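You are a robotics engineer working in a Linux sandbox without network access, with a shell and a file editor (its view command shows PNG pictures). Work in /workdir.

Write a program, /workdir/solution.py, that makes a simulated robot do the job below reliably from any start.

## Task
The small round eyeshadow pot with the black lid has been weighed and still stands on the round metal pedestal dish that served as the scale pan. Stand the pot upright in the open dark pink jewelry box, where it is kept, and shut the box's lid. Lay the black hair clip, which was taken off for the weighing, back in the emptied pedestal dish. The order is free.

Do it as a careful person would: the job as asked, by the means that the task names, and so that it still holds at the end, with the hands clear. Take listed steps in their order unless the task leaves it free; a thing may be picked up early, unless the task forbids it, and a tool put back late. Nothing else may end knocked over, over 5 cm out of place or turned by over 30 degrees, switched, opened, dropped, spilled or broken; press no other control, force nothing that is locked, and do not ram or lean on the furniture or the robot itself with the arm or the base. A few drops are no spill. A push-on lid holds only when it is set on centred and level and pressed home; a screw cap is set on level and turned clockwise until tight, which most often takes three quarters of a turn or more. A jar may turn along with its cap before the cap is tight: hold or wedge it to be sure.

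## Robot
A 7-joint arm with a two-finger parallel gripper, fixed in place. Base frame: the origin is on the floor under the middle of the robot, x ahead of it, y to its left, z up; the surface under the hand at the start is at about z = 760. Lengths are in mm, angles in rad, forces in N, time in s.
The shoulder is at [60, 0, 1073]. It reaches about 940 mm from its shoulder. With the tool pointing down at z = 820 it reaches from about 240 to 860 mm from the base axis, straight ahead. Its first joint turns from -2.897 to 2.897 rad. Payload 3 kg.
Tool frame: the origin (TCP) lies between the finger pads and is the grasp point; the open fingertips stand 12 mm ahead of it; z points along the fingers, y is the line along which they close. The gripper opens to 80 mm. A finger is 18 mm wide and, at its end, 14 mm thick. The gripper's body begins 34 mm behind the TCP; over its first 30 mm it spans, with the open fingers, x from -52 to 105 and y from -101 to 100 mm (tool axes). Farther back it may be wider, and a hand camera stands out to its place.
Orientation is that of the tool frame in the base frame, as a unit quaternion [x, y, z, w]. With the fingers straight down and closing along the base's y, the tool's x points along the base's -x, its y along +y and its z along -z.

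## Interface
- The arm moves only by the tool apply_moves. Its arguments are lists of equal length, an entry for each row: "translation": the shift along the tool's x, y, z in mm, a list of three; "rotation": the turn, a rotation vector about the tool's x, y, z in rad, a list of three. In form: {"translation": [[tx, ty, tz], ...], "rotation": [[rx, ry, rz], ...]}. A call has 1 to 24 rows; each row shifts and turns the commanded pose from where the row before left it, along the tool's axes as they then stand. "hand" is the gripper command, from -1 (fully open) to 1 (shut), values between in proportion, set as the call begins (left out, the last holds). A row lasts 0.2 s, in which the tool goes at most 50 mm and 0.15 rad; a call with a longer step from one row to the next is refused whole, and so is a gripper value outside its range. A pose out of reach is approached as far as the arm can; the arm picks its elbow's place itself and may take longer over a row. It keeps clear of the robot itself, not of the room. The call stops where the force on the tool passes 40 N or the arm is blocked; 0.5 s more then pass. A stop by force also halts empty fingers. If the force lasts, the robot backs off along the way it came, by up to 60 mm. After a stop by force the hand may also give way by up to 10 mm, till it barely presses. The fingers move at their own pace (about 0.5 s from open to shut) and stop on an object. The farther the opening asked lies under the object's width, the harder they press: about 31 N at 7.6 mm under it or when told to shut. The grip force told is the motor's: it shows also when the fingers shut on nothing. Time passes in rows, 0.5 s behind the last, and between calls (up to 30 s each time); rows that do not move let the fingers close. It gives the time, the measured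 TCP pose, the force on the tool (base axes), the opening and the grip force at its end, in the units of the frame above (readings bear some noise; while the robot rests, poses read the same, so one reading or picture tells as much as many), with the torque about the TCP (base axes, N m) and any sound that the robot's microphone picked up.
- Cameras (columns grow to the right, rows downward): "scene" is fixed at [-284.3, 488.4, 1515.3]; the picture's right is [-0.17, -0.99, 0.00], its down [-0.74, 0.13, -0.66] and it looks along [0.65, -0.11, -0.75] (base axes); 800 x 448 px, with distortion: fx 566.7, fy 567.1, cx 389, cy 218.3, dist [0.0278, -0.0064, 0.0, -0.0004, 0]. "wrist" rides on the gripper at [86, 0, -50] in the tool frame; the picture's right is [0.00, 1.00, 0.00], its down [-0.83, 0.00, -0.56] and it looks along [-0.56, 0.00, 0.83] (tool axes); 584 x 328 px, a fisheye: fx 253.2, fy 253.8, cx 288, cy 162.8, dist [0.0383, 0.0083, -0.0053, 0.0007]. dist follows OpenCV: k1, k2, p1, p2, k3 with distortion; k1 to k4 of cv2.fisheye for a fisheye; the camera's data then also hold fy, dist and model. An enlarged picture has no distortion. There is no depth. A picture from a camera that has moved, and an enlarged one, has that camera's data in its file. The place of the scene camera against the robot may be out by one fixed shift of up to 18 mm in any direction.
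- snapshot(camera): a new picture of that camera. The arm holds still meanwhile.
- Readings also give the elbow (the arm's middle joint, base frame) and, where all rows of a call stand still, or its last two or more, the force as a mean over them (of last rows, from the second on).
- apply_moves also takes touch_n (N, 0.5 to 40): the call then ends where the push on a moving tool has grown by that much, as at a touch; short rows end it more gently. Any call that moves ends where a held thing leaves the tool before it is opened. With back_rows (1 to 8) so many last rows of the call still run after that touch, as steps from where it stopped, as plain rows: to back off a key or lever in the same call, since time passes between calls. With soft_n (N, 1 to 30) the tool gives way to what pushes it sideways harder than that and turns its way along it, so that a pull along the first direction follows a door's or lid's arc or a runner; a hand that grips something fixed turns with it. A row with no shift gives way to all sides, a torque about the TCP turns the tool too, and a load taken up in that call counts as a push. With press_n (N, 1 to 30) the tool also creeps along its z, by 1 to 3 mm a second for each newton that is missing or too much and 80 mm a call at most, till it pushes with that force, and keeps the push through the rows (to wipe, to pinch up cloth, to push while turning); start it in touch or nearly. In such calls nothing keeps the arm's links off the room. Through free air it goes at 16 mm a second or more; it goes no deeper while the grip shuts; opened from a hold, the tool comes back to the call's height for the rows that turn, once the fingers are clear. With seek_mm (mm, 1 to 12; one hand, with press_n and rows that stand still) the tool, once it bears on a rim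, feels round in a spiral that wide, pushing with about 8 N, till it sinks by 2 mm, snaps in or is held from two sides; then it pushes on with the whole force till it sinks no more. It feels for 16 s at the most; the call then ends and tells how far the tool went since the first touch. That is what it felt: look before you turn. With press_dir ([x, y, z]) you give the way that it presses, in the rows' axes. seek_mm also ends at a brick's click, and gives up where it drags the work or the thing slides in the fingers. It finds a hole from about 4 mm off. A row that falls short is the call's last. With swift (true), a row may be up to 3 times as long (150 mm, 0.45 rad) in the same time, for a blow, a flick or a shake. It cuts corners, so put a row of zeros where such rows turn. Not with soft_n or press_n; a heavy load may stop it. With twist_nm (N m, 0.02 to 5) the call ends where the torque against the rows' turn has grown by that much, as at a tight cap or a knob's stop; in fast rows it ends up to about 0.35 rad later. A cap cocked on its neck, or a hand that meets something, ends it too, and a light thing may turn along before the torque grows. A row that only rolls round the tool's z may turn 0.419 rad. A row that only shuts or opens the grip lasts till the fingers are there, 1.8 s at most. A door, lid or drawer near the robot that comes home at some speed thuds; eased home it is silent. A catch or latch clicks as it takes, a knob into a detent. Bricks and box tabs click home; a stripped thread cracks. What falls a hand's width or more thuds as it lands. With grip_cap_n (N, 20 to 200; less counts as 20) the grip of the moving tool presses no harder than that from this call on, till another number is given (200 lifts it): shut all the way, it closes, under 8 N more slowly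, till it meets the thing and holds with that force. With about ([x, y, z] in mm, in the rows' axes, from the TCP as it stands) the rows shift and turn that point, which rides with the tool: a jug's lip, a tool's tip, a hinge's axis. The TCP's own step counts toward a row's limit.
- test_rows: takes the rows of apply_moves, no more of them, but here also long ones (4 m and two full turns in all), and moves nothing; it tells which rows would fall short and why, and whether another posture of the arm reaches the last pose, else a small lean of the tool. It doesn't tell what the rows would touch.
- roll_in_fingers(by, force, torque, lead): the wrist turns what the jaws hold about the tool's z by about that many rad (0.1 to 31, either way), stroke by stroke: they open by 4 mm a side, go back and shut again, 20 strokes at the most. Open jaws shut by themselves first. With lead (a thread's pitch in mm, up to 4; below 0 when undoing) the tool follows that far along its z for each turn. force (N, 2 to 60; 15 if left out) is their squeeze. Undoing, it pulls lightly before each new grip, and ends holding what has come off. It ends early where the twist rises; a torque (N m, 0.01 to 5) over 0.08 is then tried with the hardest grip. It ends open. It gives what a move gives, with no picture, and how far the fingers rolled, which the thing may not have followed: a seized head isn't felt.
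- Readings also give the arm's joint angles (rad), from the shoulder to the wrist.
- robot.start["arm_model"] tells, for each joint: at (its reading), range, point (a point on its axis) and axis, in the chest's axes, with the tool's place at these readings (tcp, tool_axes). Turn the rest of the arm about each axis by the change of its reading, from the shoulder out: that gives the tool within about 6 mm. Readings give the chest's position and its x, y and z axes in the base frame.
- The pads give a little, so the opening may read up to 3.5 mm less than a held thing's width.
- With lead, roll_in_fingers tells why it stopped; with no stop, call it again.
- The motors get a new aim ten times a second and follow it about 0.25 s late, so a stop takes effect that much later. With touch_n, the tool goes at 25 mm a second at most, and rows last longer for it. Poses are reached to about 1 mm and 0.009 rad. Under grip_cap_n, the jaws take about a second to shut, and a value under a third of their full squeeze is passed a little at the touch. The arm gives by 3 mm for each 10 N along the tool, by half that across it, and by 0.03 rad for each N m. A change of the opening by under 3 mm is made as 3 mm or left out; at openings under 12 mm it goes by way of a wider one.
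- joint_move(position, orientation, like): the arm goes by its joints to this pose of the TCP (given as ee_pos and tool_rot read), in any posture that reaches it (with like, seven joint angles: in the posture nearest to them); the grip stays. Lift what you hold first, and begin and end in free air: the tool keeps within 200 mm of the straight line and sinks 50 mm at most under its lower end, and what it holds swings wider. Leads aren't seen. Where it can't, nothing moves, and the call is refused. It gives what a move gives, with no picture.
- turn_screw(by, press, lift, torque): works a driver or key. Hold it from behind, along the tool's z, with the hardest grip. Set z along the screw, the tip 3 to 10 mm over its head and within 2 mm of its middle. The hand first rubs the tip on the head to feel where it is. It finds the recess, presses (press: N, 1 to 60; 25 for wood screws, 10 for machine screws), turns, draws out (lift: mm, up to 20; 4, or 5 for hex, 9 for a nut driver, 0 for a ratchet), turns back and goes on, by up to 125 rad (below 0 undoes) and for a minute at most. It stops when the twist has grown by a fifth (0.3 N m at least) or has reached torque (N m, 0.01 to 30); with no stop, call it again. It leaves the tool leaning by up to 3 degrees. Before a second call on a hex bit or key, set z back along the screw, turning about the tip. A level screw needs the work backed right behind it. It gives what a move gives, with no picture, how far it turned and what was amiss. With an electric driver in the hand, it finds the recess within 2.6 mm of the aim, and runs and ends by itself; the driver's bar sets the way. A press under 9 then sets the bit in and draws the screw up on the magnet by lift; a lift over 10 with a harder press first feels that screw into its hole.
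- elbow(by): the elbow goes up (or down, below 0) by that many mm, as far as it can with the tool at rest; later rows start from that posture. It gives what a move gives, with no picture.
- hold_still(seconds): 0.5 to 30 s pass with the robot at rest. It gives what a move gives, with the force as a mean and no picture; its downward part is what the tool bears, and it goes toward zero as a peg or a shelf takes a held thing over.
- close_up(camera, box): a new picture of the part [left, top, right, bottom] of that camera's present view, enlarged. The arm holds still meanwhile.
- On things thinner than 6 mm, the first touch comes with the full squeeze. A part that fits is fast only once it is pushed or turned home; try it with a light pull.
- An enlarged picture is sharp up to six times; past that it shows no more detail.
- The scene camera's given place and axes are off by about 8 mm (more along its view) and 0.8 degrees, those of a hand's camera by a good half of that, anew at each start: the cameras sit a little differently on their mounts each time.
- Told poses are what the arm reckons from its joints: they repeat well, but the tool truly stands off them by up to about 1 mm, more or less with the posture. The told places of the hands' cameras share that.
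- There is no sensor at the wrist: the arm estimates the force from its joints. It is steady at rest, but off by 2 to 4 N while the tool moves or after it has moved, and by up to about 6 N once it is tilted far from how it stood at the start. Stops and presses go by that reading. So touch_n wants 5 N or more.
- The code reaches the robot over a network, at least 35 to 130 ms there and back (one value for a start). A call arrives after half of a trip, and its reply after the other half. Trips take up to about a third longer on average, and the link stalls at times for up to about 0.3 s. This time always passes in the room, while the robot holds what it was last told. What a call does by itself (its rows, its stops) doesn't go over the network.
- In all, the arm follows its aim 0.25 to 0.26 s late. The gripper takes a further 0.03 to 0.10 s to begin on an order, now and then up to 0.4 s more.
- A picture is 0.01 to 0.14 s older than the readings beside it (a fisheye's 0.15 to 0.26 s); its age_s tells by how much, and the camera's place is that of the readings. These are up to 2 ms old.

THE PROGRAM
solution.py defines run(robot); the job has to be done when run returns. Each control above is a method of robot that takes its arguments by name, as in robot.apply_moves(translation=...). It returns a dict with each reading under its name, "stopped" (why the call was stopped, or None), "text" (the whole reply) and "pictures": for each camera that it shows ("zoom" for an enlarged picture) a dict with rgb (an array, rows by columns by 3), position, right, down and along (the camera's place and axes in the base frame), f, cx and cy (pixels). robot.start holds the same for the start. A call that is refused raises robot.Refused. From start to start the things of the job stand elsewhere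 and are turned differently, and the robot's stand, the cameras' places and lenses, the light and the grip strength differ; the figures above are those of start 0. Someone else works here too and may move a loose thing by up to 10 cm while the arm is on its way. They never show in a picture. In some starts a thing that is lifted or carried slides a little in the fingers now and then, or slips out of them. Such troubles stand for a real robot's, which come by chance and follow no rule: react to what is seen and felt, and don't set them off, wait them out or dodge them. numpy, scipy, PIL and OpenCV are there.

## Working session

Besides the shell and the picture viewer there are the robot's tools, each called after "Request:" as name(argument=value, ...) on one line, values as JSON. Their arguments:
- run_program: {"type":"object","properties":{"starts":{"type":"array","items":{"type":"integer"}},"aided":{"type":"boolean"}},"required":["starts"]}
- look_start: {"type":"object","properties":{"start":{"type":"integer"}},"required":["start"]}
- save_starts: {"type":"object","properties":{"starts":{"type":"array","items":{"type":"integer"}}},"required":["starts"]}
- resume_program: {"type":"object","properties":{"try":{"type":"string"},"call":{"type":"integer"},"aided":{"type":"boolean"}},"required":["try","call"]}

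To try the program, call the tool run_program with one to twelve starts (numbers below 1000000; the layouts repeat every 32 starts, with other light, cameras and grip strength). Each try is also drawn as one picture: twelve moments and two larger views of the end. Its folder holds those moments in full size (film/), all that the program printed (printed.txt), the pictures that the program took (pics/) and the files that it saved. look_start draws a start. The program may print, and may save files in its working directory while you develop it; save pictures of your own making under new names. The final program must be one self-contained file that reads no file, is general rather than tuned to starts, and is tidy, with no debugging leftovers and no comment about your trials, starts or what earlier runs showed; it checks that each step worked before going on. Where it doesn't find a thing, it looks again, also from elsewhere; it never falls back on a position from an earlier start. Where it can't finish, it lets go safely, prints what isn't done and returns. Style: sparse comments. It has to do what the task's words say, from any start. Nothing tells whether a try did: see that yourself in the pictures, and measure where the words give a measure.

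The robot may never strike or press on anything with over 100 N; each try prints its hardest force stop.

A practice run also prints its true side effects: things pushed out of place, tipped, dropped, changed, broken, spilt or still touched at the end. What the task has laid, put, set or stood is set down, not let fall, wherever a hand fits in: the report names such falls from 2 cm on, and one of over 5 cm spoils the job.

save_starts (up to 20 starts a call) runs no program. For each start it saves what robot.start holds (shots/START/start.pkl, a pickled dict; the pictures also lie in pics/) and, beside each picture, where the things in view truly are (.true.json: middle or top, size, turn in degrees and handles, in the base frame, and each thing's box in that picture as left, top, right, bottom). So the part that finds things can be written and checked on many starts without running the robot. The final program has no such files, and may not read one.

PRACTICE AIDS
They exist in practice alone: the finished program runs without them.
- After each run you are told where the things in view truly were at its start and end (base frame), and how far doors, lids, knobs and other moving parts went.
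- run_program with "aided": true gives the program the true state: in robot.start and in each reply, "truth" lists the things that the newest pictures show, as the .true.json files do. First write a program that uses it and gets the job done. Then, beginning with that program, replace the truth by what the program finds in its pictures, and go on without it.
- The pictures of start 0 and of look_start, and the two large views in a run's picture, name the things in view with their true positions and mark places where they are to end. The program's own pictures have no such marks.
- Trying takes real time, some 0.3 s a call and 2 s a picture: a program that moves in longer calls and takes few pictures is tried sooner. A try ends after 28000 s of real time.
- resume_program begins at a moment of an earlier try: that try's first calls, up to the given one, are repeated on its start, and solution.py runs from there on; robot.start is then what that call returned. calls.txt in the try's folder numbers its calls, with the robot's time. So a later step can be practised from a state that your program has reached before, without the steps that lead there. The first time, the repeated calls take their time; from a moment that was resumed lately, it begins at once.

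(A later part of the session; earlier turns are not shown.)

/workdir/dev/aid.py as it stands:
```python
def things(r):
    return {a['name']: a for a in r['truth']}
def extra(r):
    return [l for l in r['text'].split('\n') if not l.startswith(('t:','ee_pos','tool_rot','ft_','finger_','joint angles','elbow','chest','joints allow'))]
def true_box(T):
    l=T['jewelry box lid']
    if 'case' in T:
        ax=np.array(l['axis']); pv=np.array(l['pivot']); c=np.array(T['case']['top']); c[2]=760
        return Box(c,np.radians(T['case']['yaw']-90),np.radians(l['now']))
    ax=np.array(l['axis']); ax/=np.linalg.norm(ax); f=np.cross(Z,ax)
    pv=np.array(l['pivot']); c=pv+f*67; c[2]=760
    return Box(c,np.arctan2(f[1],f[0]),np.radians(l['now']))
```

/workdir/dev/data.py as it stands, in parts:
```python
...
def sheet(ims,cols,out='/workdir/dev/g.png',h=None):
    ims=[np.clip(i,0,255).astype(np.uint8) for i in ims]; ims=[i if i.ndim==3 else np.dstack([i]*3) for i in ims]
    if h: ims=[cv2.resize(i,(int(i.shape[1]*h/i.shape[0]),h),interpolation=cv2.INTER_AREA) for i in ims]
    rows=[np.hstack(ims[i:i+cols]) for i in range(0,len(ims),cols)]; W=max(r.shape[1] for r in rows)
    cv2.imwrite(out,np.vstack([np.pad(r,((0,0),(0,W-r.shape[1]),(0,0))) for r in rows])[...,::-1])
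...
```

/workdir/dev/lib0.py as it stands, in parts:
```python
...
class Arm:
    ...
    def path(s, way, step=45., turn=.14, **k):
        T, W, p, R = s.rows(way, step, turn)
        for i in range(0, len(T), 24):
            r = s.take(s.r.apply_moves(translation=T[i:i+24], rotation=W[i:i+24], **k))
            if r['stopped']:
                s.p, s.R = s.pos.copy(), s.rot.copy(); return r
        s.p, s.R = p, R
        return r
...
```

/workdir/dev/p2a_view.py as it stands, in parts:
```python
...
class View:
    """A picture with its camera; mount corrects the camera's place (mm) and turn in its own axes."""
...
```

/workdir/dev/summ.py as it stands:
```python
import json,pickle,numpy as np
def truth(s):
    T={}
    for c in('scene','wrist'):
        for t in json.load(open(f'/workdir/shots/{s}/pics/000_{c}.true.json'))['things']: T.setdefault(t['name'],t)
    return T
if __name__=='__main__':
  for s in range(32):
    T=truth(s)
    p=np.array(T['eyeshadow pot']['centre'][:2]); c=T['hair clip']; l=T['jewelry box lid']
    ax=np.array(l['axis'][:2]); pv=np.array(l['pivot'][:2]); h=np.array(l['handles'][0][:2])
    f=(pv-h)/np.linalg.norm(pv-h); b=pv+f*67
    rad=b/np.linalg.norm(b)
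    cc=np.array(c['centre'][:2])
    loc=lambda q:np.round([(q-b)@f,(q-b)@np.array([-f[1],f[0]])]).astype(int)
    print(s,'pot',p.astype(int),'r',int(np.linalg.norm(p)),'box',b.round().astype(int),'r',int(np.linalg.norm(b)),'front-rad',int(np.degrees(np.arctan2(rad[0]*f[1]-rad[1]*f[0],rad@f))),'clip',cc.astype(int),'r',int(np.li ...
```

```bash
cd /workdir; sed -n 60,68p runs/039_start188/calls.txt | cut -c1-400; cat runs/039_start188/printed.txt; tail -5 runs/039_start188/joints.txt | cut -c1-200
```

```text
60 110.5 s apply_moves
61 114.1 s apply_moves
62 114.2 s close_up
63 119.2 s apply_moves
64 120.8 s apply_moves
65 121.8 s apply_moves
66 123.2 s apply_moves
67 125.0 s apply_moves
68 129.0 s apply_moves
70 [0.892, 0.351, -0.131, 2.238, 0.086, 0.557, -0.15] [456.8, 374.7, 852.4] [-0.411, 0.912, 0.0, 0.001] [185.1, 137.8, 1342.0] 7.0
71 [0.89, 0.361, -0.127, 2.236, 0.087, 0.548, -0.152] [457.4, 374.9, 848.2] [-0.411, 0.912, 0.0, 0.0] [186.9, 139.0, 1339.9] 7.0
72 [0.89, 0.361, -0.127, 2.236, 0.087, 0.55, -0.152] [457.4, 374.9, 848.2] [-0.411, 0.912, 0.0, 0.0] [186.9, 139.0, 1339.9] 21.1
73 [0.892, 0.264, -0.136, 2.236, 0.059, 0.644, -0.133] [457.1, 374.4, 892.3] [-0.411, 0.912, 0.0, 0.0] [169.9, 118.9, 1357.1] 21.1
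74 [0.892, 0.031, -0.138, 2.129, 0.003, 0.979, 0.058] [457.4, 374.2, 1034.4] [-0.341, 0.94, -0.001, 0.001] [125.9, 64.0, 1386.1] 21.1
```

Request:
run_program(starts=[300,301,302,303,304,305,306,307,308,309,310,311])

```text
start 300: the program ran to its end; ended at 133 s after 74 calls; force stops 0; side effects: none; picture: runs/040_start300/film.png
truly, at the start (base frame, mm): eyeshadow pot middle [380.0, 384.0, 844.0], turned -45.0 degrees; case top [252.0, 601.0, 765.0], turned -26.0 degrees; jewelry box lid middle [289.0, 679.0, 910.0], turned to 100.0 degrees (shut 0.0, open 100.0); hair clip middle [149.0, 511.0, 764.0], turned 68.0 degrees; clip stand top [380.0, 384.0, 834.0], turned -45.0 degrees; eyeshadow pot lid middle [380.0, 384.0, 854.0], turned -45.0 degrees; pedestal dish middle [380.0, 384.0, 807.0], turned -45.0 degrees; mirror head middle [703.0, 539.0, 1088.0], turned to -0.0 degrees (shut 0.0, open 180.0); swatch card middle [689.0, 251.0, 760.0], turned -39.0 degrees
truly, at the end (base frame, mm): jewelry box lid middle [252.0, 601.0, 854.0], turned to -0.0 degrees (shut 0.0, open 100.0); hair clip middle [379.0, 382.0, 838.0], turned 84.0 degrees; clip stand top [380.0, 384.0, 834.0], turned -45.0 degrees; black hair clip arm middle [379.0, 382.0, 840.0], turned to -0.0 degrees (shut 0.0, open 24.0); pedestal dish middle [380.0, 384.0, 807.0], turned -45.0 degrees; jewelry box middle [250.0, 598.0, 802.0], turned -26.0 degrees; mirror head middle [703.0, 539.0, 1088.0], turned to -0.0 degrees (shut 0.0, open 180.0); bangle middle [443.0, 631.0, 765.0], turned -45.0 degrees; mirror light knob middle [660.0, 489.0, 790.0], turned to 0.0 degrees (shut 0.0, open 120.0); paper tissue middle [696.0, 389.0, 762.0], its own corners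 [[609.0, 394.0, 762.0], [652.0, 311.0, 760.0], [785.0, 381.0, 760.0], [737.0, 468.0, 760.0]], 100% lying open; makeup mirror middle [703.0, 539.0, 929.0], turned -45.0 degrees; swatch card middle [689.0, 251.0, 760.0], turned -39.0 degrees
truly, parts that move: jewelry box lid turns from 0 (shut) to 100 (open) degrees: 100 at the start, -0 to 100 on the way, -0 at the end; mirror head turns from 0 (shut) to 180 (open) degrees: -0 at the start, -0 to -0 on the way, -0 at the end; black hair clip arm turns from 0 (shut) to 24 (open) degrees: -0 at the start, -0 to -0 on the way, -0 at the end; mirror light knob turns from 0 (shut) to 120 (open) degrees: 0 at the start, 0 to 0 on the way, 0 at the end; gold hair clip arm turns from 0 (shut) to 24 (open) degrees: -0 at the start, -0 to -0 on the way, -0 at the end; silver hair clip arm turns from 0 (shut) to 24 (open) degrees: -0 at the start, -0 to -0 on the way, -0 at the end

start 301: the program ran to its end; ended at 149 s after 76 calls; force stops 1, the hardest at 52 N; side effects: none; picture: runs/040_start301/film.png
truly, at the start (base frame, mm): eyeshadow pot middle [421.0, 414.0, 844.0], turned -45.0 degrees; case top [129.0, 639.0, 765.0], turned 95.0 degrees; jewelry box lid middle [43.0, 632.0, 910.0], turned to 100.0 degrees (shut 0.0, open 100.0); hair clip middle [282.0, 391.0, 764.0], turned 40.0 degrees; clip stand top [421.0, 414.0, 834.0], turned -45.0 degrees
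truly, at the end (base frame, mm): jewelry box lid middle [130.0, 639.0, 854.0], turned to -0.0 degrees (shut 0.0, open 100.0); hair clip middle [421.0, 412.0, 838.0], turned 40.0 degrees; clip stand top [421.0, 414.0, 834.0], turned -45.0 degrees; black hair clip arm middle [421.0, 412.0, 840.0], turned to -0.0 degrees (shut 0.0, open 24.0); pedestal dish middle [421.0, 414.0, 807.0], turned -45.0 degrees; mirror head middle [738.0, 574.0, 1088.0], turned to -0.0 degrees (shut 0.0, open 180.0); bangle middle [484.0, 661.0, 765.0], turned -45.0 degrees; mirror light knob middle [695.0, 524.0, 790.0], turned to 0.0 degrees (shut 0.0, open 120.0); paper tissue middle [731.0, 425.0, 762.0], its own corners [[644.0, 429.0, 762.0], [688.0, 346.0, 760.0], [820.0, 416.0, 760.0], [772.0, 503.0, 760.0]], 100% lying open; makeup mirror middle [738.0, 574.0, 929.0], turned -45.0 degrees; swatch card middle [725.0, 287.0, 760.0], turned -39.0 degrees; jewelry box middle [132.0, 639.0, 802.0], turned 95.0 degrees
truly, parts that move: jewelry box lid turns from 0 (shut) to 100 (open) degrees: 100 at the start, -0 to 100 on the way, -0 at the end; black hair clip arm turns from 0 (shut) to 24 (open) degrees: -0 at the start, -0 to 0.2 on the way, -0 at the end; mirror head turns from 0 (shut) to 180 (open) degrees: -0 at the start, -0 to -0 on the way, -0 at the end; mirror light knob turns from 0 (shut) to 120 (open) degrees: 0 at the start, 0 to 0 on the way, 0 at the end

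start 302: the program ran to its end; ended at 147 s after 84 calls; force stops 0; side effects: none; picture: runs/040_start302/film.png
truly, at the start (base frame, mm): eyeshadow pot middle [385.0, 378.0, 844.0], turned -45.0 degrees; case top [180.0, 680.0, 765.0], turned -40.0 degrees; jewelry box lid middle [235.0, 747.0, 910.0], turned to 100.0 degrees (shut 0.0, open 100.0); hair clip middle [228.0, 513.0, 764.0], turned -88.0 degrees; clip stand top [385.0, 378.0, 834.0], turned -45.0 degrees; eyeshadow pot lid middle [385.0, 378.0, 854.0], turned -45.0 degrees; pedestal dish middle [385.0, 378.0, 807.0], turned -45.0 degrees; black hair clip arm middle [228.0, 513.0, 766.0], turned to -0.0 degrees (shut 0.0, open 24.0); mirror head middle [703.0, 539.0, 1088.0], turned to -0.0 degrees (shut 0.0, open 180.0)
truly, at the end (base frame, mm): jewelry box lid middle [179.0, 680.0, 854.0], turned to -0.0 degrees (shut 0.0, open 100.0); hair clip middle [383.0, 375.0, 838.0], turned -103.0 degrees; clip stand top [385.0, 378.0, 834.0], turned -45.0 degrees; black hair clip arm middle [383.0, 375.0, 840.0], turned to -0.0 degrees (shut 0.0, open 24.0); pedestal dish middle [385.0, 378.0, 807.0], turned -45.0 degrees; mirror head middle [703.0, 539.0, 1088.0], turned to -0.0 degrees (shut 0.0, open 180.0); bangle middle [449.0, 626.0, 765.0], turned -45.0 degrees; mirror light knob middle [660.0, 489.0, 790.0], turned to 0.0 degrees (shut 0.0, open 120.0); paper tissue middle [696.0, 389.0, 762.0], its own corners [[609.0, 394.0, 762.0], [652.0, 311.0, 760.0], [785.0, 381.0, 760.0], [737.0, 468.0, 760.0]], 100% lying open; makeup mirror middle [703.0, 539.0, 929.0], turned -45.0 degrees; swatch card middle [689.0, 251.0, 760.0], turned -39.0 degrees; jewelry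 box middle [178.0, 678.0, 802.0], turned -40.0 degrees
truly, parts that move: jewelry box lid turns from 0 (shut) to 100 (open) degrees: 100 at the start, -0 to 100 on the way, -0 at the end; black hair clip arm turns from 0 (shut) to 24 (open) degrees: -0 at the start, -0 to -0 on the way, -0 at the end; mirror head turns from 0 (shut) to 180 (open) degrees: -0 at the start, -0 to -0 on the way, -0 at the end; mirror light knob turns from 0 (shut) to 120 (open) degrees: 0 at the start, 0 to 0 on the way, 0 at the end; palette lid turns from 0 (shut) to 135 (open) degrees: -0 at the start, -0 to -0 on the way, -0 at the end; gold hair clip arm turns from 0 (shut) to 24 (open) degrees: -0 at the start, -0 to -0 on the way, -0 at the end; silver hair clip arm turns from 0 (shut) to 24 (open) degrees: -0 at the start, -0 to -0 on the way, -0 at the end

start 303: the program ran to its end; ended at 185 s after 91 calls; force stops 0; side effects: none; picture: runs/040_start303/film.png
truly, at the start (base frame, mm): eyeshadow pot middle [443.0, 391.0, 844.0], turned -45.0 degrees; case top [207.0, 715.0, 765.0], turned 169.0 degrees; jewelry box lid middle [191.0, 630.0, 910.0], turned to 100.0 degrees (shut 0.0, open 100.0); hair clip middle [161.0, 571.0, 764.0], turned -26.0 degrees; clip stand top [443.0, 391.0, 834.0], turned -45.0 degrees; eyeshadow pot lid middle [443.0, 391.0, 854.0], turned -45.0 degrees; pedestal dish middle [443.0, 391.0, 807.0], turned -45.0 degrees
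truly, at the end (base frame, mm): jewelry box lid middle [207.0, 715.0, 854.0], turned to -0.0 degrees (shut 0.0, open 100.0); hair clip middle [445.0, 388.0, 838.0], turned -81.0 degrees; clip stand top [443.0, 391.0, 834.0], turned -45.0 degrees; black hair clip arm middle [445.0, 389.0, 840.0], turned to -0.0 degrees (shut 0.0, open 24.0); pedestal dish middle [443.0, 391.0, 807.0], turned -45.0 degrees; mirror head middle [738.0, 575.0, 1088.0], turned to -0.0 degrees (shut 0.0, open 180.0); bangle middle [507.0, 639.0, 765.0], turned -45.0 degrees; mirror light knob middle [695.0, 524.0, 790.0], turned to 0.0 degrees (shut 0.0, open 120.0); paper tissue middle [731.0, 425.0, 762.0], its own corners [[644.0, 429.0, 762.0], [687.0, 347.0, 760.0], [820.0, 417.0, 760.0], [772.0, 504.0, 760.0]], 100% lying open; swatch card middle [724.0, 287.0, 760.0], turned -39.0 degrees; makeup mirror middle [738.0, 575.0, 929.0], turned -45.0 degrees
truly, parts that move: jewelry box lid turns from 0 (shut) to 100 (open) degrees: 100 at the start, -0 to 100 on the way, -0 at the end; black hair clip arm turns from 0 (shut) to 24 (open) degrees: -0 at the start, -0 to -0 on the way, -0 at the end; mirror head turns from 0 (shut) to 180 (open) degrees: -0 at the start, -0 to -0 on the way, -0 at the end; mirror light knob turns from 0 (shut) to 120 (open) degrees: 0 at the start, 0 to 0 on the way, 0 at the end; palette lid turns from 0 (shut) to 135 (open) degrees: -0 at the start, -0 to -0 on the way, -0 at the end; gold hair clip arm turns from 0 (shut) to 24 (open) degrees: -0 at the start, -0 to -0 on the way, -0 at the end; wipes lid turns from 0 (shut) to 150 (open) degrees: 0 at the start, 0 to 0 on the way, 0 at the end; silver hair clip arm turns from 0 (shut) to 24 (open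) degrees: -0 at the start, -0 to -0 on the way, -0 at the end
stow_pot: the thing slipped out of the fingers

start 304: the program ran to its end; ended at 222 s after 124 calls; force stops 1, the hardest at 40 N; side effects: none; picture: runs/040_start304/film.png
truly, at the start (base frame, mm): eyeshadow pot middle [440.0, 324.0, 844.0], turned -45.0 degrees; case top [69.0, 563.0, 765.0], turned 10.0 degrees; jewelry box lid middle [55.0, 648.0, 910.0], turned to 100.0 degrees (shut 0.0, open 100.0); hair clip middle [296.0, 419.0, 764.0], turned -120.0 degrees; clip stand top [440.0, 324.0, 834.0], turned -45.0 degrees; eyeshadow pot lid middle [440.0, 324.0, 854.0], turned -45.0 degrees; black hair clip arm middle [296.0, 420.0, 766.0], turned to -0.0 degrees (shut 0.0, open 24.0); pedestal dish middle [440.0, 324.0, 807.0], turned -45.0 degrees
truly, at the end (base frame, mm): jewelry box lid middle [69.0, 563.0, 854.0], turned to -0.0 degrees (shut 0.0, open 100.0); hair clip middle [440.0, 324.0, 838.0], turned -80.0 degrees; clip stand top [440.0, 324.0, 834.0], turned -45.0 degrees; black hair clip arm middle [440.0, 324.0, 840.0], turned to -0.0 degrees (shut 0.0, open 24.0); pedestal dish middle [440.0, 324.0, 807.0], turned -45.0 degrees; mirror head middle [738.0, 504.0, 1088.0], turned to -0.0 degrees (shut 0.0, open 180.0); bangle middle [503.0, 572.0, 765.0], turned -45.0 degrees; mirror light knob middle [695.0, 454.0, 790.0], turned to 0.0 degrees (shut 0.0, open 120.0); paper tissue middle [731.0, 354.0, 762.0], its own corners [[644.0, 358.0, 762.0], [687.0, 276.0, 760.0], [820.0, 346.0, 760.0], [772.0, 433.0, 760.0]], 100% lying open; swatch card middle [724.0, 216.0, 760.0], turned -39.0 degrees; makeup mirror middle [738.0, 504.0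, 929.0], turned -45.0 degrees
truly, parts that move: jewelry box lid turns from 0 (shut) to 100 (open) degrees: 100 at the start, -0 to 100 on the way, -0 at the end; black hair clip arm turns from 0 (shut) to 24 (open) degrees: -0 at the start, -0 to -0 on the way, -0 at the end; mirror head turns from 0 (shut) to 180 (open) degrees: -0 at the start, -0 to -0 on the way, -0 at the end; mirror light knob turns from 0 (shut) to 120 (open) degrees: 0 at the start, 0 to 0 on the way, 0 at the end; gold hair clip arm turns from 0 (shut) to 24 (open) degrees: -0 at the start, -0 to -0 on the way, -0 at the end; palette lid turns from 0 (shut) to 135 (open) degrees: -0 at the start, -0 to -0 on the way, -0 at the end
stow_pot: the thing slipped out of the fingers
lay_clip: the arm stopped on its way (stopped in row 9: the held thing left the tool; the commanded pose is now the measured one)
lay_clip: the fingers did not get hold of the thing

start 305: the program ran to its end; ended at 202 s after 115 calls; force stops 0; side effects: none; picture: runs/040_start305/film.png
truly, at the start (base frame, mm): eyeshadow pot middle [454.0, 440.0, 844.0], turned -45.0 degrees; case top [202.0, 663.0, 765.0], turned -61.0 degrees; jewelry box lid middle [278.0, 705.0, 910.0], turned to 100.0 degrees (shut 0.0, open 100.0); hair clip middle [295.0, 429.0, 764.0], turned -139.0 degrees; clip stand top [454.0, 440.0, 834.0], turned -45.0 degrees
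truly, at the end (base frame, mm): jewelry box lid middle [202.0, 663.0, 854.0], turned to -0.0 degrees (shut 0.0, open 100.0); hair clip middle [454.0, 440.0, 838.0], turned -138.0 degrees; clip stand top [454.0, 440.0, 834.0], turned -45.0 degrees; black hair clip arm middle [454.0, 440.0, 840.0], turned to -0.0 degrees (shut 0.0, open 24.0); pedestal dish middle [454.0, 440.0, 807.0], turned -45.0 degrees; mirror head middle [773.0, 539.0, 1088.0], turned to -0.0 degrees (shut 0.0, open 180.0); bangle middle [517.0, 688.0, 765.0], turned -45.0 degrees; mirror light knob middle [730.0, 489.0, 790.0], turned to 0.0 degrees (shut 0.0, open 120.0); makeup mirror middle [773.0, 539.0, 929.0], turned -45.0 degrees; jewelry box middle [199.0, 662.0, 802.0], turned -61.0 degrees; paper tissue middle [766.0, 390.0, 762.0], its own corners [[679.0, 394.0, 762.0], [723.0, 311.0, 760.0], [856.0, 381.0, 760.0], [807.0, 468.0, 760.0]], 100% lying open
truly, parts that move: jewelry box lid turns from 0 (shut) to 100 (open) degrees: 100 at the start, -0 to 100 on the way, -0 at the end; black hair clip arm turns from 0 (shut) to 24 (open) degrees: -0 at the start, -0 to -0 on the way, -0 at the end; mirror head turns from 0 (shut) to 180 (open) degrees: -0 at the start, -0 to -0 on the way, -0 at the end; mirror light knob turns from 0 (shut) to 120 (open) degrees: 0 at the start, 0 to 0 on the way, 0 at the end; gold hair clip arm turns from 0 (shut) to 24 (open) degrees: -0 at the start, -0 to -0 on the way, -0 at the end; silver hair clip arm turns from 0 (shut) to 24 (open) degrees: -0 at the start, -0 to -0 on the way, -0 at the end
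lay_clip: the thing slipped out of the fingers
lay_clip: the arm stopped on its way (stopped in row 10: the held thing left the tool; the commanded pose is now the measured one)

start 306: the program ran to its end; ended at 64 s after 71 calls; force stops 0; side effects: none; picture: runs/040_start306/film.png
truly, at the start (base frame, mm): eyeshadow pot middle [418.0, 416.0, 844.0], turned -45.0 degrees; case top [230.0, 708.0, 765.0], turned -131.0 degrees; jewelry box lid middle [295.0, 651.0, 910.0], turned to 100.0 degrees (shut 0.0, open 100.0); hair clip middle [71.0, 597.0, 764.0], turned 51.0 degrees; clip stand top [418.0, 416.0, 834.0], turned -45.0 degrees
truly, at the end (base frame, mm): eyeshadow pot middle [418.0, 416.0, 844.0], turned -45.0 degrees; case top [230.0, 708.0, 765.0], turned -131.0 degrees; jewelry box lid middle [295.0, 651.0, 910.0], turned to 100.0 degrees (shut 0.0, open 100.0); hair clip middle [71.0, 597.0, 764.0], turned 51.0 degrees; clip stand top [418.0, 416.0, 834.0], turned -45.0 degrees; mirror head middle [738.0, 574.0, 1088.0], turned to -0.0 degrees (shut 0.0, open 180.0); eyeshadow pot lid middle [418.0, 416.0, 854.0], turned -45.0 degrees; pedestal dish middle [418.0, 416.0, 807.0], turned -45.0 degrees; mirror light knob middle [695.0, 524.0, 790.0], turned to 0.0 degrees (shut 0.0, open 120.0); makeup mirror middle [738.0, 574.0, 929.0], turned -45.0 degrees; paper tissue middle [731.0, 425.0, 762.0], its own corners [[644.0, 429.0, 762.0], [688.0, 346.0, 760.0], [820.0, 416.0, 760.0], [772.0, 503.0, 760.0]], 100% lying open; swatch card middle [725.0, 287.0, 760.0], turned -39.0 degrees; bangle middle [482.0, 664.0, 765.0], turned -45.0 degrees; foundation cap middle [910.0, 441.0, 838.0], turned -44.0 degrees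; nail polish cap middle [872.0, 356.0, 797.0], turned -57.0 degrees; nail polish bottle middle [872.0, 356.0, 777.0], turned -57.0 degrees
truly, parts that move: jewelry box lid turns from 0 (shut) to 100 (open) degrees: 100 at the start, 100 to 100 on the way, 100 at the end; mirror head turns from 0 (shut) to 180 (open) degrees: -0 at the start, -0 to -0 on the way, -0 at the end; black hair clip arm turns from 0 (shut) to 24 (open) degrees: -0 at the start, -0 to -0 on the way, -0 at the end; mirror light knob turns from 0 (shut) to 120 (open) degrees: 0 at the start, 0 to 0 on the way, 0 at the end
survey: the views of the dish do not agree
survey: the views of the dish do not agree
survey: the views of the dish do not agree
survey: the views of the dish do not agree
survey: the views of the dish do not agree
Not done: the pot is not in the box.
Not done: the box's lid is not shut.
Not done: the clip is not in the dish.

start 307: the program ran to its end; ended at 153 s after 76 calls; force stops 0; side effects: none; picture: runs/040_start307/film.png
truly, at the start (base frame, mm): eyeshadow pot middle [512.0, 90.0, 844.0], turned -90.0 degrees; case top [470.0, 620.0, 765.0], turned 170.0 degrees; jewelry box lid middle [455.0, 535.0, 910.0], turned to 100.0 degrees (shut 0.0, open 100.0); hair clip middle [495.0, 322.0, 764.0], turned 109.0 degrees; clip stand top [512.0, 90.0, 834.0], turned -90.0 degrees; eyeshadow pot lid middle [512.0, 90.0, 854.0], turned -90.0 degrees; pedestal dish middle [512.0, 90.0, 807.0], turned -90.0 degrees; black hair clip arm middle [495.0, 322.0, 766.0], turned to -0.0 degrees (shut 0.0, open 24.0)
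truly, at the end (base frame, mm): jewelry box lid middle [470.0, 620.0, 854.0], turned to -0.0 degrees (shut 0.0, open 100.0); hair clip middle [513.0, 89.0, 838.0], turned 94.0 degrees; clip stand top [512.0, 90.0, 834.0], turned -90.0 degrees; black hair clip arm middle [513.0, 89.0, 840.0], turned to -0.0 degrees (shut 0.0, open 24.0); pedestal dish middle [512.0, 90.0, 807.0], turned -90.0 degrees; bangle middle [732.0, 220.0, 765.0], turned -90.0 degrees; mirror light knob middle [812.0, -71.0, 790.0], turned to 0.0 degrees (shut 0.0, open 120.0)
truly, parts that move: jewelry box lid turns from 0 (shut) to 100 (open) degrees: 100 at the start, -0 to 100 on the way, -0 at the end; black hair clip arm turns from 0 (shut) to 24 (open) degrees: -0 at the start, -0 to -0 on the way, -0 at the end; mirror light knob turns from 0 (shut) to 120 (open) degrees: 0 at the start, 0 to 0 on the way, 0 at the end

start 308: the program ran to its end; ended at 174 s after 92 calls; force stops 0; side effects: none; picture: runs/040_start308/film.png
truly, at the start (base frame, mm): eyeshadow pot middle [590.0, 48.0, 844.0], turned -90.0 degrees; jewelry box lid middle [504.0, 594.0, 910.0], turned to 100.0 degrees (shut 0.0, open 100.0); hair clip middle [515.0, 311.0, 764.0], turned -22.0 degrees; clip stand top [590.0, 48.0, 834.0], turned -90.0 degrees; jewelry box middle [588.0, 561.0, 802.0], turned 69.0 degrees; black hair clip arm middle [515.0, 311.0, 766.0], turned to -0.0 degrees (shut 0.0, open 24.0)
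truly, at the end (base frame, mm): case top [585.0, 562.0, 765.0], turned 69.0 degrees; jewelry box lid middle [585.0, 562.0, 854.0], turned to -0.0 degrees (shut 0.0, open 100.0); hair clip middle [588.0, 51.0, 838.0], turned -22.0 degrees; clip stand top [590.0, 48.0, 834.0], turned -90.0 degrees; black hair clip arm middle [588.0, 51.0, 840.0], turned to -0.0 degrees (shut 0.0, open 24.0); pedestal dish middle [590.0, 48.0, 807.0], turned -90.0 degrees; mirror head middle [928.0, -66.0, 1088.0], turned to -0.0 degrees (shut 0.0, open 180.0); bangle middle [810.0, 178.0, 765.0], turned -90.0 degrees; mirror light knob middle [862.0, -71.0, 790.0], turned to 0.0 degrees (shut 0.0, open 120.0); paper tissue middle [817.0, -167.0, 762.0], its own corners [[759.0, -102.0, 762.0], [731.0, -191.0, 760.0], [874.0, -236.0, 760.0], [902.0, -140.0, 760.0]], 100% lying open; makeup mirror middle [928.0, -66.0, 929.0], turned -90.0 degrees; swatch card middle [715.0, -260.0, 760.0], turned -84.0 degrees
truly, parts that move: jewelry box lid turns from 0 (shut) to 100 (open) degrees: 100 at the start, -0 to 100 on the way, -0 at the end; black hair clip arm turns from 0 (shut) to 24 (open) degrees: -0 at the start, -0 to -0 on the way, -0 at the end; mirror head turns from 0 (shut) to 180 (open) degrees: -0 at the start, -0 to -0 on the way, -0 at the end; mirror light knob turns from 0 (shut) to 120 (open) degrees: 0 at the start, 0 to 0 on the way, 0 at the end; palette lid turns from 0 (shut) to 135 (open) degrees: -0 at the start, -0 to -0 on the way, -0 at the end
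lay_clip: the fingers did not get hold of the thing

start 309: the program ran to its end; ended at 144 s after 75 calls; force stops 0; side effects: none; picture: runs/040_start309/film.png
truly, at the start (base frame, mm): eyeshadow pot middle [445.0, 390.0, 844.0], turned -45.0 degrees; case top [114.0, 581.0, 765.0], turned 8.0 degrees; jewelry box lid middle [101.0, 666.0, 910.0], turned to 100.0 degrees (shut 0.0, open 100.0); clip stand top [445.0, 390.0, 834.0], turned -45.0 degrees
truly, at the end (base frame, mm): jewelry box lid middle [114.0, 580.0, 854.0], turned to -0.0 degrees (shut 0.0, open 100.0); hair clip middle [445.0, 393.0, 838.0], turned -37.0 degrees; clip stand top [445.0, 390.0, 834.0], turned -45.0 degrees; black hair clip arm middle [445.0, 393.0, 840.0], turned to -0.0 degrees (shut 0.0, open 24.0); pedestal dish middle [445.0, 390.0, 807.0], turned -45.0 degrees; mirror head middle [738.0, 575.0, 1088.0], turned to -0.0 degrees (shut 0.0, open 180.0); bangle middle [508.0, 637.0, 765.0], turned -45.0 degrees; mirror light knob middle [695.0, 524.0, 790.0], turned to 0.0 degrees (shut 0.0, open 120.0); paper tissue middle [731.0, 425.0, 762.0], its own corners [[644.0, 429.0, 762.0], [687.0, 347.0, 760.0], [820.0, 417.0, 760.0], [772.0, 504.0, 760.0]], 100% lying open; swatch card middle [724.0, 287.0, 760.0], turned -39.0 degrees; makeup mirror middle [738.0, 575.0, 929.0], turned -45.0 degrees
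truly, parts that move: jewelry box lid turns from 0 (shut) to 100 (open) degrees: 100 at the start, -0 to 100 on the way, -0 at the end; black hair clip arm turns from 0 (shut) to 24 (open) degrees: -0 at the start, -0 to -0 on the way, -0 at the end; mirror head turns from 0 (shut) to 180 (open) degrees: -0 at the start, -0 to -0 on the way, -0 at the end; mirror light knob turns from 0 (shut) to 120 (open) degrees: 0 at the start, 0 to 0 on the way, 0 at the end; palette lid turns from 0 (shut) to 135 (open) degrees: -0 at the start, -0 to -0 on the way, -0 at the end

start 310: the program ran to its end; ended at 157 s after 81 calls; force stops 0; side effects: none; picture: runs/040_start310/film.png
truly, at the start (base frame, mm): eyeshadow pot middle [547.0, 40.0, 844.0], turned -90.0 degrees; case top [496.0, 539.0, 765.0], turned -94.0 degrees; jewelry box lid middle [582.0, 533.0, 910.0], turned to 100.0 degrees (shut 0.0, open 100.0); hair clip middle [437.0, 389.0, 764.0], turned -101.0 degrees; clip stand top [547.0, 40.0, 834.0], turned -90.0 degrees
truly, at the end (base frame, mm): jewelry box lid middle [496.0, 539.0, 854.0], turned to -0.0 degrees (shut 0.0, open 100.0); hair clip middle [546.0, 37.0, 838.0], turned -100.0 degrees; clip stand top [547.0, 40.0, 834.0], turned -90.0 degrees; black hair clip arm middle [546.0, 37.0, 840.0], turned to -0.0 degrees (shut 0.0, open 24.0); pedestal dish middle [547.0, 40.0, 807.0], turned -90.0 degrees; bangle middle [767.0, 170.0, 765.0], turned -90.0 degrees; mirror head middle [928.0, -116.0, 1088.0], turned to -0.0 degrees (shut 0.0, open 180.0); mirror light knob middle [862.0, -121.0, 790.0], turned to 0.0 degrees (shut 0.0, open 120.0)
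truly, parts that move: jewelry box lid turns from 0 (shut) to 100 (open) degrees: 100 at the start, -0 to 100 on the way, -0 at the end; black hair clip arm turns from 0 (shut) to 24 (open) degrees: -0 at the start, -0 to -0 on the way, -0 at the end; mirror head turns from 0 (shut) to 180 (open) degrees: -0 at the start, -0 to -0 on the way, -0 at the end; mirror light knob turns from 0 (shut) to 120 (open) degrees: 0 at the start, 0 to 0 on the way, 0 at the end

start 311: the program ran to its end; ended at 214 s after 116 calls; force stops 0; side effects: none; picture: runs/040_start311/film.png
truly, at the start (base frame, mm): eyeshadow pot middle [531.0, 374.0, 844.0], turned -45.0 degrees; case top [390.0, 612.0, 765.0], turned -56.0 degrees; jewelry box lid middle [461.0, 661.0, 910.0], turned to 100.0 degrees (shut 0.0, open 100.0); hair clip middle [289.0, 387.0, 764.0], turned 17.0 degrees; clip stand top [531.0, 374.0, 834.0], turned -45.0 degrees; black hair clip arm middle [289.0, 387.0, 766.0], turned to -0.0 degrees (shut 0.0, open 24.0); eyeshadow pot lid middle [531.0, 374.0, 854.0], turned -45.0 degrees; pedestal dish middle [531.0, 374.0, 807.0], turned -45.0 degrees; jewelry box middle [387.0, 610.0, 802.0], turned -56.0 degrees
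truly, at the end (base frame, mm): jewelry box lid middle [389.0, 611.0, 854.0], turned to -0.0 degrees (shut 0.0, open 100.0); hair clip middle [529.0, 371.0, 838.0], turned 47.0 degrees; clip stand top [531.0, 374.0, 834.0], turned -45.0 degrees; black hair clip arm middle [529.0, 371.0, 840.0], turned to -0.0 degrees (shut 0.0, open 24.0); pedestal dish middle [531.0, 374.0, 807.0], turned -45.0 degrees; mirror head middle [809.0, 574.0, 1088.0], turned to -0.0 degrees (shut 0.0, open 180.0); jewelry box middle [387.0, 610.0, 802.0], turned -56.0 degrees; mirror light knob middle [766.0, 524.0, 790.0], turned to 0.0 degrees (shut 0.0, open 120.0); bangle middle [595.0, 622.0, 765.0], turned -45.0 degrees; paper tissue middle [802.0, 425.0, 762.0], its own corners [[715.0, 429.0, 762.0], [758.0, 346.0, 760.0], [891.0, 416.0, 760.0], [843.0, 503.0, 760.0]], 100% lying open; swatch card middle [795.0, 287.0, 760.0], turned -39.0 degrees; makeup mirror middle [809.0, 574.0, 929.0], turned -45.0 degrees
truly, parts that move: jewelry box lid turns from 0 (shut) to 100 (open) degrees: 100 at the start, -0 to 100 on the way, -0 at the end; black hair clip arm turns from 0 (shut) to 24 (open) degrees: -0 at the start, -0 to -0 on the way, -0 at the end; mirror head turns from 0 (shut) to 180 (open) degrees: -0 at the start, -0 to -0 on the way, -0 at the end; mirror light knob turns from 0 (shut) to 120 (open) degrees: 0 at the start, 0 to 0 on the way, 0 at the end; gold hair clip arm turns from 0 (shut) to 24 (open) degrees: -0 at the start, -0 to -0 on the way, -0 at the end; palette lid turns from 0 (shut) to 135 (open) degrees: -0 at the start, -0 to -0 on the way, -0 at the end
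stow_pot: the arm stopped on its way (stopped in row 7: the held thing left the tool; the commanded pose is now the measured one)
stow_pot: the thing slipped out of the fingers
```

```bash
cd /workdir; ls runs/040_start306/pics | grep png | tr '\n' ' '; cat dev/data.py; cat dev/spy.py; cat runs/040_start306/pics/008_zoom.json 2>/dev/null | head -50
```

```text
000_scene.png 000_wrist.png 007_scene.png 008_wrist.png 010_wrist.png 011_scene.png 012_wrist.png 014_zoom.png 016_wrist.png 018_zoom.png 019_wrist.png 021_zoom.png 022_wrist.png 025_zoom.png 026_wrist.png 028_zoom.png 029_wrist.png 031_zoom.png 032_wrist.png 035_zoom.png 036_wrist.png 038_zoom.png 039_wrist.png 041_zoom.png 043_wrist.png 045_zoom.png 046_wrist.png 048_zoom.png 049_wrist.png 052_zoom.png 053_wrist.png 055_zoom.png 056_wrist.png 059_zoom.png 060_wrist.png 062_zoom.png 063_wrist.png 065_zoom.png 066_wrist.png 069_zoom.png 070_wrist.png 072_zoom.png 073_wrist.png 075_zoom.png 076_wrist.png 079_zoom.png 080_wrist.png import sys,glob,pickle,time,os; sys.path.insert(0,'/workdir/dev')
os.environ['OMP_NUM_THREADS']='1'
exec(''.join(open('/workdir/dev/'+f).read() for f in ('p0_head.py','p1_motion.py','aid.py','p2a_view.py')))
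for f in ('p2b_find.py',):
    if os.path.exists('/workdir/dev/'+f): exec(open('/workdir/dev/'+f).read())
from summ import truth
def hidden(pos,axes,gap,load=NO_LOAD):
    b=np.vstack([PALM[PALM[:,2]>-60][:,:],finger_balls(gap),load]); b=b[b[:,0]<40]
    return np.column_stack([pos+b[:,:3]@axes.T,b[:,3]])
def starts(ns):
    for n in ns:
        s=pickle.load(open(f'/workdir/shots/{n}/start.pkl','rb')); T=truth(n)
        h=hidden(np.array(s['ee_pos']),Rotation.from_quat(s['tool_rot']).as_matrix(),80)
        yield n,View(s['pictures']['scene']),View(s['pictures']['wrist'],h),T,s
def shots(pat):
    for f in sorted(glob.glob('/workdir/runs/'+pat)):
        d=pickle.load(open(f,'rb')); h=hidden(d['pos'],d['axes'],d['gap'],d['load'])
        yield f.split('start')[-1][:-4],[View(p,h) for p in d['pics']],d['T'],d
def box_of(T):
    if 'jewelry box' in T:
        y=np.radians(T['jewelry box']['yaw']-90); c=np.array(T['jewelry box']['centre'])-3*heading(y); c[2]=TABLE
        return Box(c,y,np.radians(T['jewelry box lid']['now']))
    return true_box(T)
def sheet(ims,cols,out='/workdir/dev/g.png',h=None):
    ims=[np.clip(i,0,255).astype(np.uint8) for i in ims]; ims=[i if i.ndim==3 else np.dstack([i]*3) for i in ims]
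    if h: ims=[cv2.resize(i,(int(i.shape[1]*h/i.shape[0]),h),interpolation=cv2.INTER_AREA) for i in ims]
    rows=[np.hstack(ims[i:i+cols]) for i in range(0,len(ims),cols)]; W=max(r.shape[1] for r in rows)
    cv2.imwrite(out,np.vstack([np.pad(r,((0,0),(0,W-r.shape[1]),(0,0))) for r in rows])[...,::-1])
def wshots(pat):
    for f in sorted(glob.glob('/workdir/runs/'+pat)):
        d=pickle.load(open(f,'rb')); h=hidden(d['pos'],d['axes'],d['gap'],d['load'])
        yield f.split('start')[-1][:-4],View(d['pics'][0],h,d['mount']),d['T'],d


# ======== development hooks
import pickle, time
class Spy:
    def __init__(s, robot):
        s._r = robot; s.start = robot.start; s.Refused = robot.Refused; s.T = {}; s.n = 0; s.t = 0; s.see(robot.start)
    def see(s, r):
        s.t = r.get('t', s.t)
        if 'joint angles' in r:
            with open('joints.txt', 'a') as f: print(s.n, r['joint angles'], r['ee_pos'], r['tool_rot'], r.get('elbow'), r['finger_gap'], file=f)
        for t in r.get('truth', []):
            o = s.T.get(t['name'])
            if t['name'] == 'hair clip':
                arm = [x for x in r['truth'] if x['name'] == 'black hair clip arm']
                ref = arm[0] if arm else o
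                if ref is None or length(np.subtract(t['centre'], ref['centre'])) > (30 if arm else 110): continue
            s.T[t['name']] = t
        for l in r['text'].split('\n'):
            if l.startswith(('heard', 'out of')) or (l.startswith('stopped') and 'touch' not in l): LOG(f'call {s.n}', l[:110])
    def __getattr__(s, k):
        def f(**a):
            r = getattr(s._r, k)(**a); s.n += 1; s.see(r); return r
        return f
def LOG(*a):
    with open('log.txt', 'a') as f: print(*a, file=f)
def traced(cls, name, show):
    old = getattr(cls, name)
    def new(self, *a, **k):
        try: r = old(self, *a, **k)
        except Trouble as e:
            LOG(f'[{SPY.n} t{SPY.t:.0f}] {name} TROUBLE {e}'); raise
        with np.printoptions(precision=1, suppress=True, linewidth=200): LOG(f'[{SPY.n} t{SPY.t:.0f}] {name}', show(self, r))
        return r
    new.__name__ = name; setattr(cls, name, new)
def boxs(j, r): b = j.room.box; return b and f'{r} {b.foot[:2]} {np.degrees(b.yaw):.1f} lid {np.degrees(b.lid):.0f}'
for n in ('box_from', 'check_box'): traced(Job, n, boxs)
traced(Job, 'see_dish', lambda j, r: f'{j.room.dish[:2]} {len(r[1])}')
traced(Job, 'survey', lambda j, r: f'{j.room.dish[:2]} {j.eyes.mount[:3]} {np.degrees(j.eyes.mount[3:])}')
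for n in ('see_pot', 'find_pot'): traced(Job, n, lambda j, r: j.pot)
traced(Job, 'see_clip', lambda j, r: f'{j.clip.centre} {np.degrees(j.clip.yaw):.0f}')
traced(Job, 'lower', lambda j, r: f'short {r:.1f} at {j.arm.position} {np.degrees(j.arm.pose[3:])} gap {j.arm.gap} f {j.arm.reply["ft_force"]}')
traced(Job, 'close_on', lambda j, r: f'{j.arm.gap} z {j.arm.position[2]}')
for n in ('stow_pot', 'shut_lid', 'lay_clip'): traced(Job, n, lambda j, r: r)
_hv = Eyes.hand_view
def hand_view(self, picture):
    pickle.dump(dict(pics=[picture], T=dict(SPY.T), pos=self.arm.position, axes=self.arm.axes, gap=self.arm.gap, load=self.arm.load, mount=self.mount, joints=self.arm.joints), open(f'w{SPY.n:03d}.pkl', 'wb'))
    return _hv(self, picture)
Eyes.hand_view = hand_view
_run = run
def run(robot):
    global SPY
    SPY = Spy(robot); t = time.process_time(); _run(SPY); LOG('cpu', time.process_time() - t, 'calls', SPY.n)
```

View /workdir/runs/040_start306/film.png

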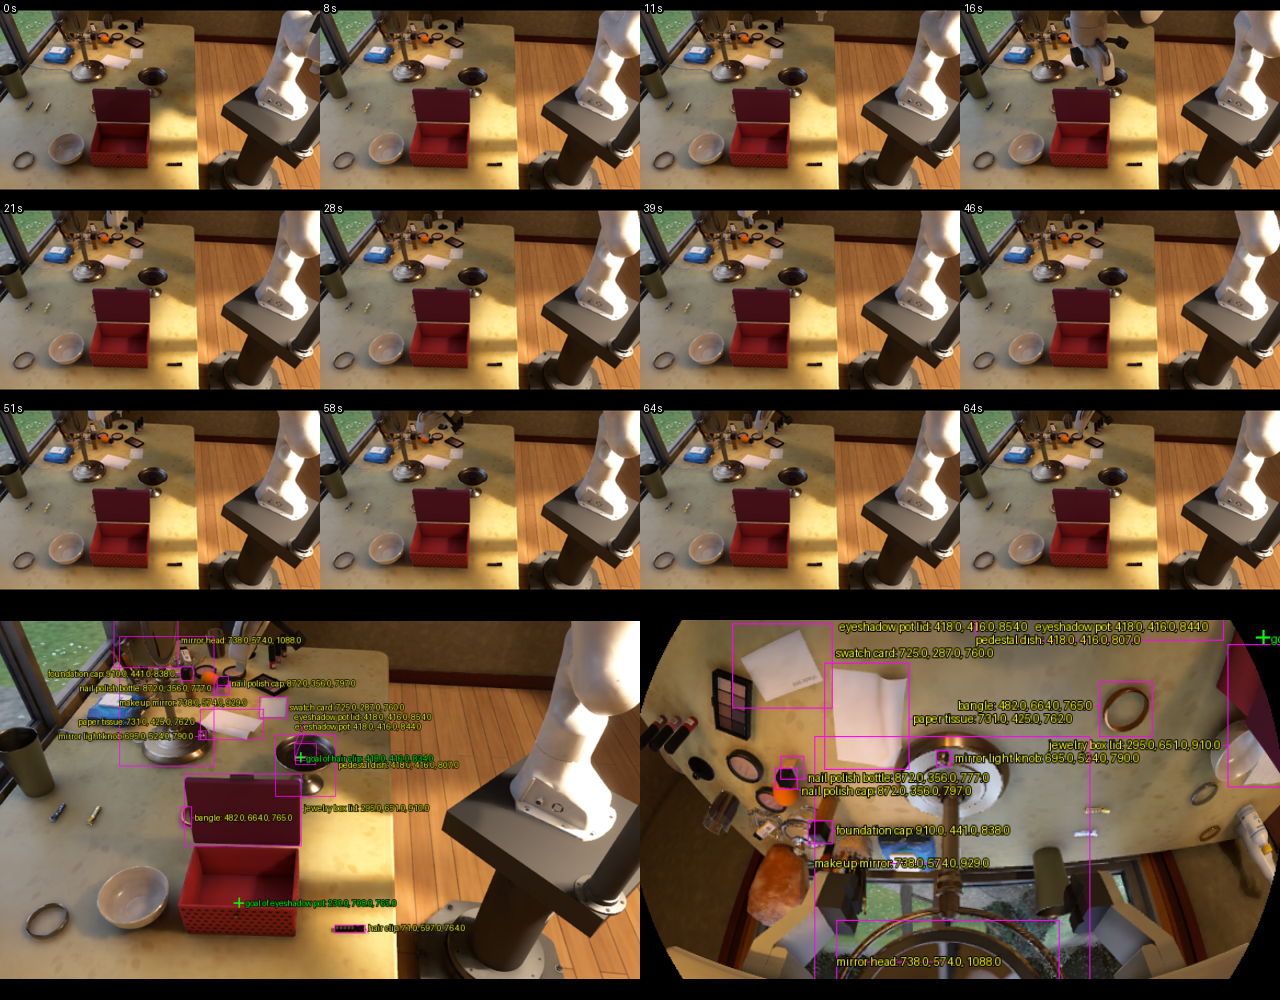

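```bash
cd /workdir; cat runs/040_start306/pics/012_wrist.json; echo; cat runs/040_start306/pics/014_zoom.json; echo; head -30 runs/040_start306/calls.txt; ls dev; ls shots | wc -l
```

```text
{"position": [208.7, 555.7, 1149.4], "right": [-0.9835, 0.1809, -0.0016], "down": [0.1491, 0.8157, 0.5589], "along": [0.1025, 0.5495, -0.8292], "f": 253.2, "cx": 288.0, "cy": 162.8, "fy": 253.8, "dist": [0.0383, 0.0083, -0.0053, 0.0007], "model": "fisheye", "age_s": 0.228}
{"position": [442.9, 435.6, 1134.9], "right": [-0.6493, 0.7606, 0.0022], "down": [0.627, 0.5335, 0.5676], "along": [0.4306, 0.3699, -0.8233], "f": 1117.8, "cx": 306.0, "cy": 297.8, "age_s": 0.222}
1 1.8 s joint_move
2 4.7 s joint_move
3 7.5 s joint_move
4 10.8 s joint_move
5 10.9 s snapshot
6 11.0 s snapshot
7 15.7 s apply_moves
8 15.8 s snapshot
9 16.3 s snapshot
10 16.4 s snapshot
11 21.2 s apply_moves
12 21.4 s close_up
13 21.5 s snapshot
14 23.4 s apply_moves
15 23.4 s close_up
16 23.6 s snapshot
17 25.5 s apply_moves
18 25.5 s close_up
19 25.7 s snapshot
20 27.5 s apply_moves
21 27.6 s close_up
22 27.7 s snapshot
23 29.6 s apply_moves
24 29.7 s close_up
25 29.9 s snapshot
26 31.7 s apply_moves
27 31.8 s close_up
28 31.9 s snapshot
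29 33.7 s apply_moves
30 33.8 s close_up
aid.py
bak1_p2b.py
bak1_p3.py
bak2_p2b.py
bak3_p1.py
bak3_p2b.py
bak3_p3.py
bak4_p1.py
bak4_p3.py
build.sh
build_aided.sh
data.py
g.png
g2.png
grid.py
handv.py
lg.sh
lib0.py
m_scene_0.png
m_scene_16.png
m_scene_24.png
m_scene_8.png
m_wrist_0.png
m_wrist_16.png
mont.py
mounts.pkl
old_p3_task.py
p0_head.py
p1_motion.py
p2_truth.py
p2a_view.py
p2b_find.py
p3_task.py
plan.py
pot3.res
potsheet.py
showv.py
sim.py
spy.py
summ.py
t27.py
t27b.py
t_bg.py
t_box.py
t_box2.py
t_box3.py
t_box4.py
t_cal.py
t_cal2.py
t_clip.py
t_clip2.py
t_col.py
t_d5.py
t_dish.py
t_fix.py
t_g.py
t_g2.py
t_g3.py
t_g4.py
t_g5.py
t_j.py
t_j2.py
t_lid.py
t_ly.py
t_map.py
t_mast.py
t_mir.py
t_place.py
t_pole.py
t_pole2.py
t_pole3.py
t_pot.py
t_pot2.py
t_pot3.py
t_pot4.py
t_pot5.py
t_shape.py
t_side.py
t_side2.py
t_sp.py
t_top.py
t_v.py
x_drop.py
x_drop2.py
x_flip.py
x_grip.py
x_home.py
x_mast.py
x_stage.py
x_stage2.py
54
```

```bash
cd /workdir/dev; cat > loadpic.py <<'E'
from data import *
import json
def pic(path):
    d=json.load(open(path[:-4]+'.json')); d={k:(np.array(v) if isinstance(v,list) else v) for k,v in d.items()}
    d['rgb']=cv2.imread(path)[...,::-1].copy(); return d
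def hand_pic(path,gap=80):
    p=pic(path); return View(p)
E
python3 - <<'E'
from loadpic import *
R='/workdir/runs/040_start306/pics/'
sheet([pic(R+f)['rgb'] for f in ('011_scene.png','012_wrist.png','014_zoom.png','016_wrist.png','018_zoom.png','019_wrist.png')],2,h=400)
E
```

```text
(no output)
```

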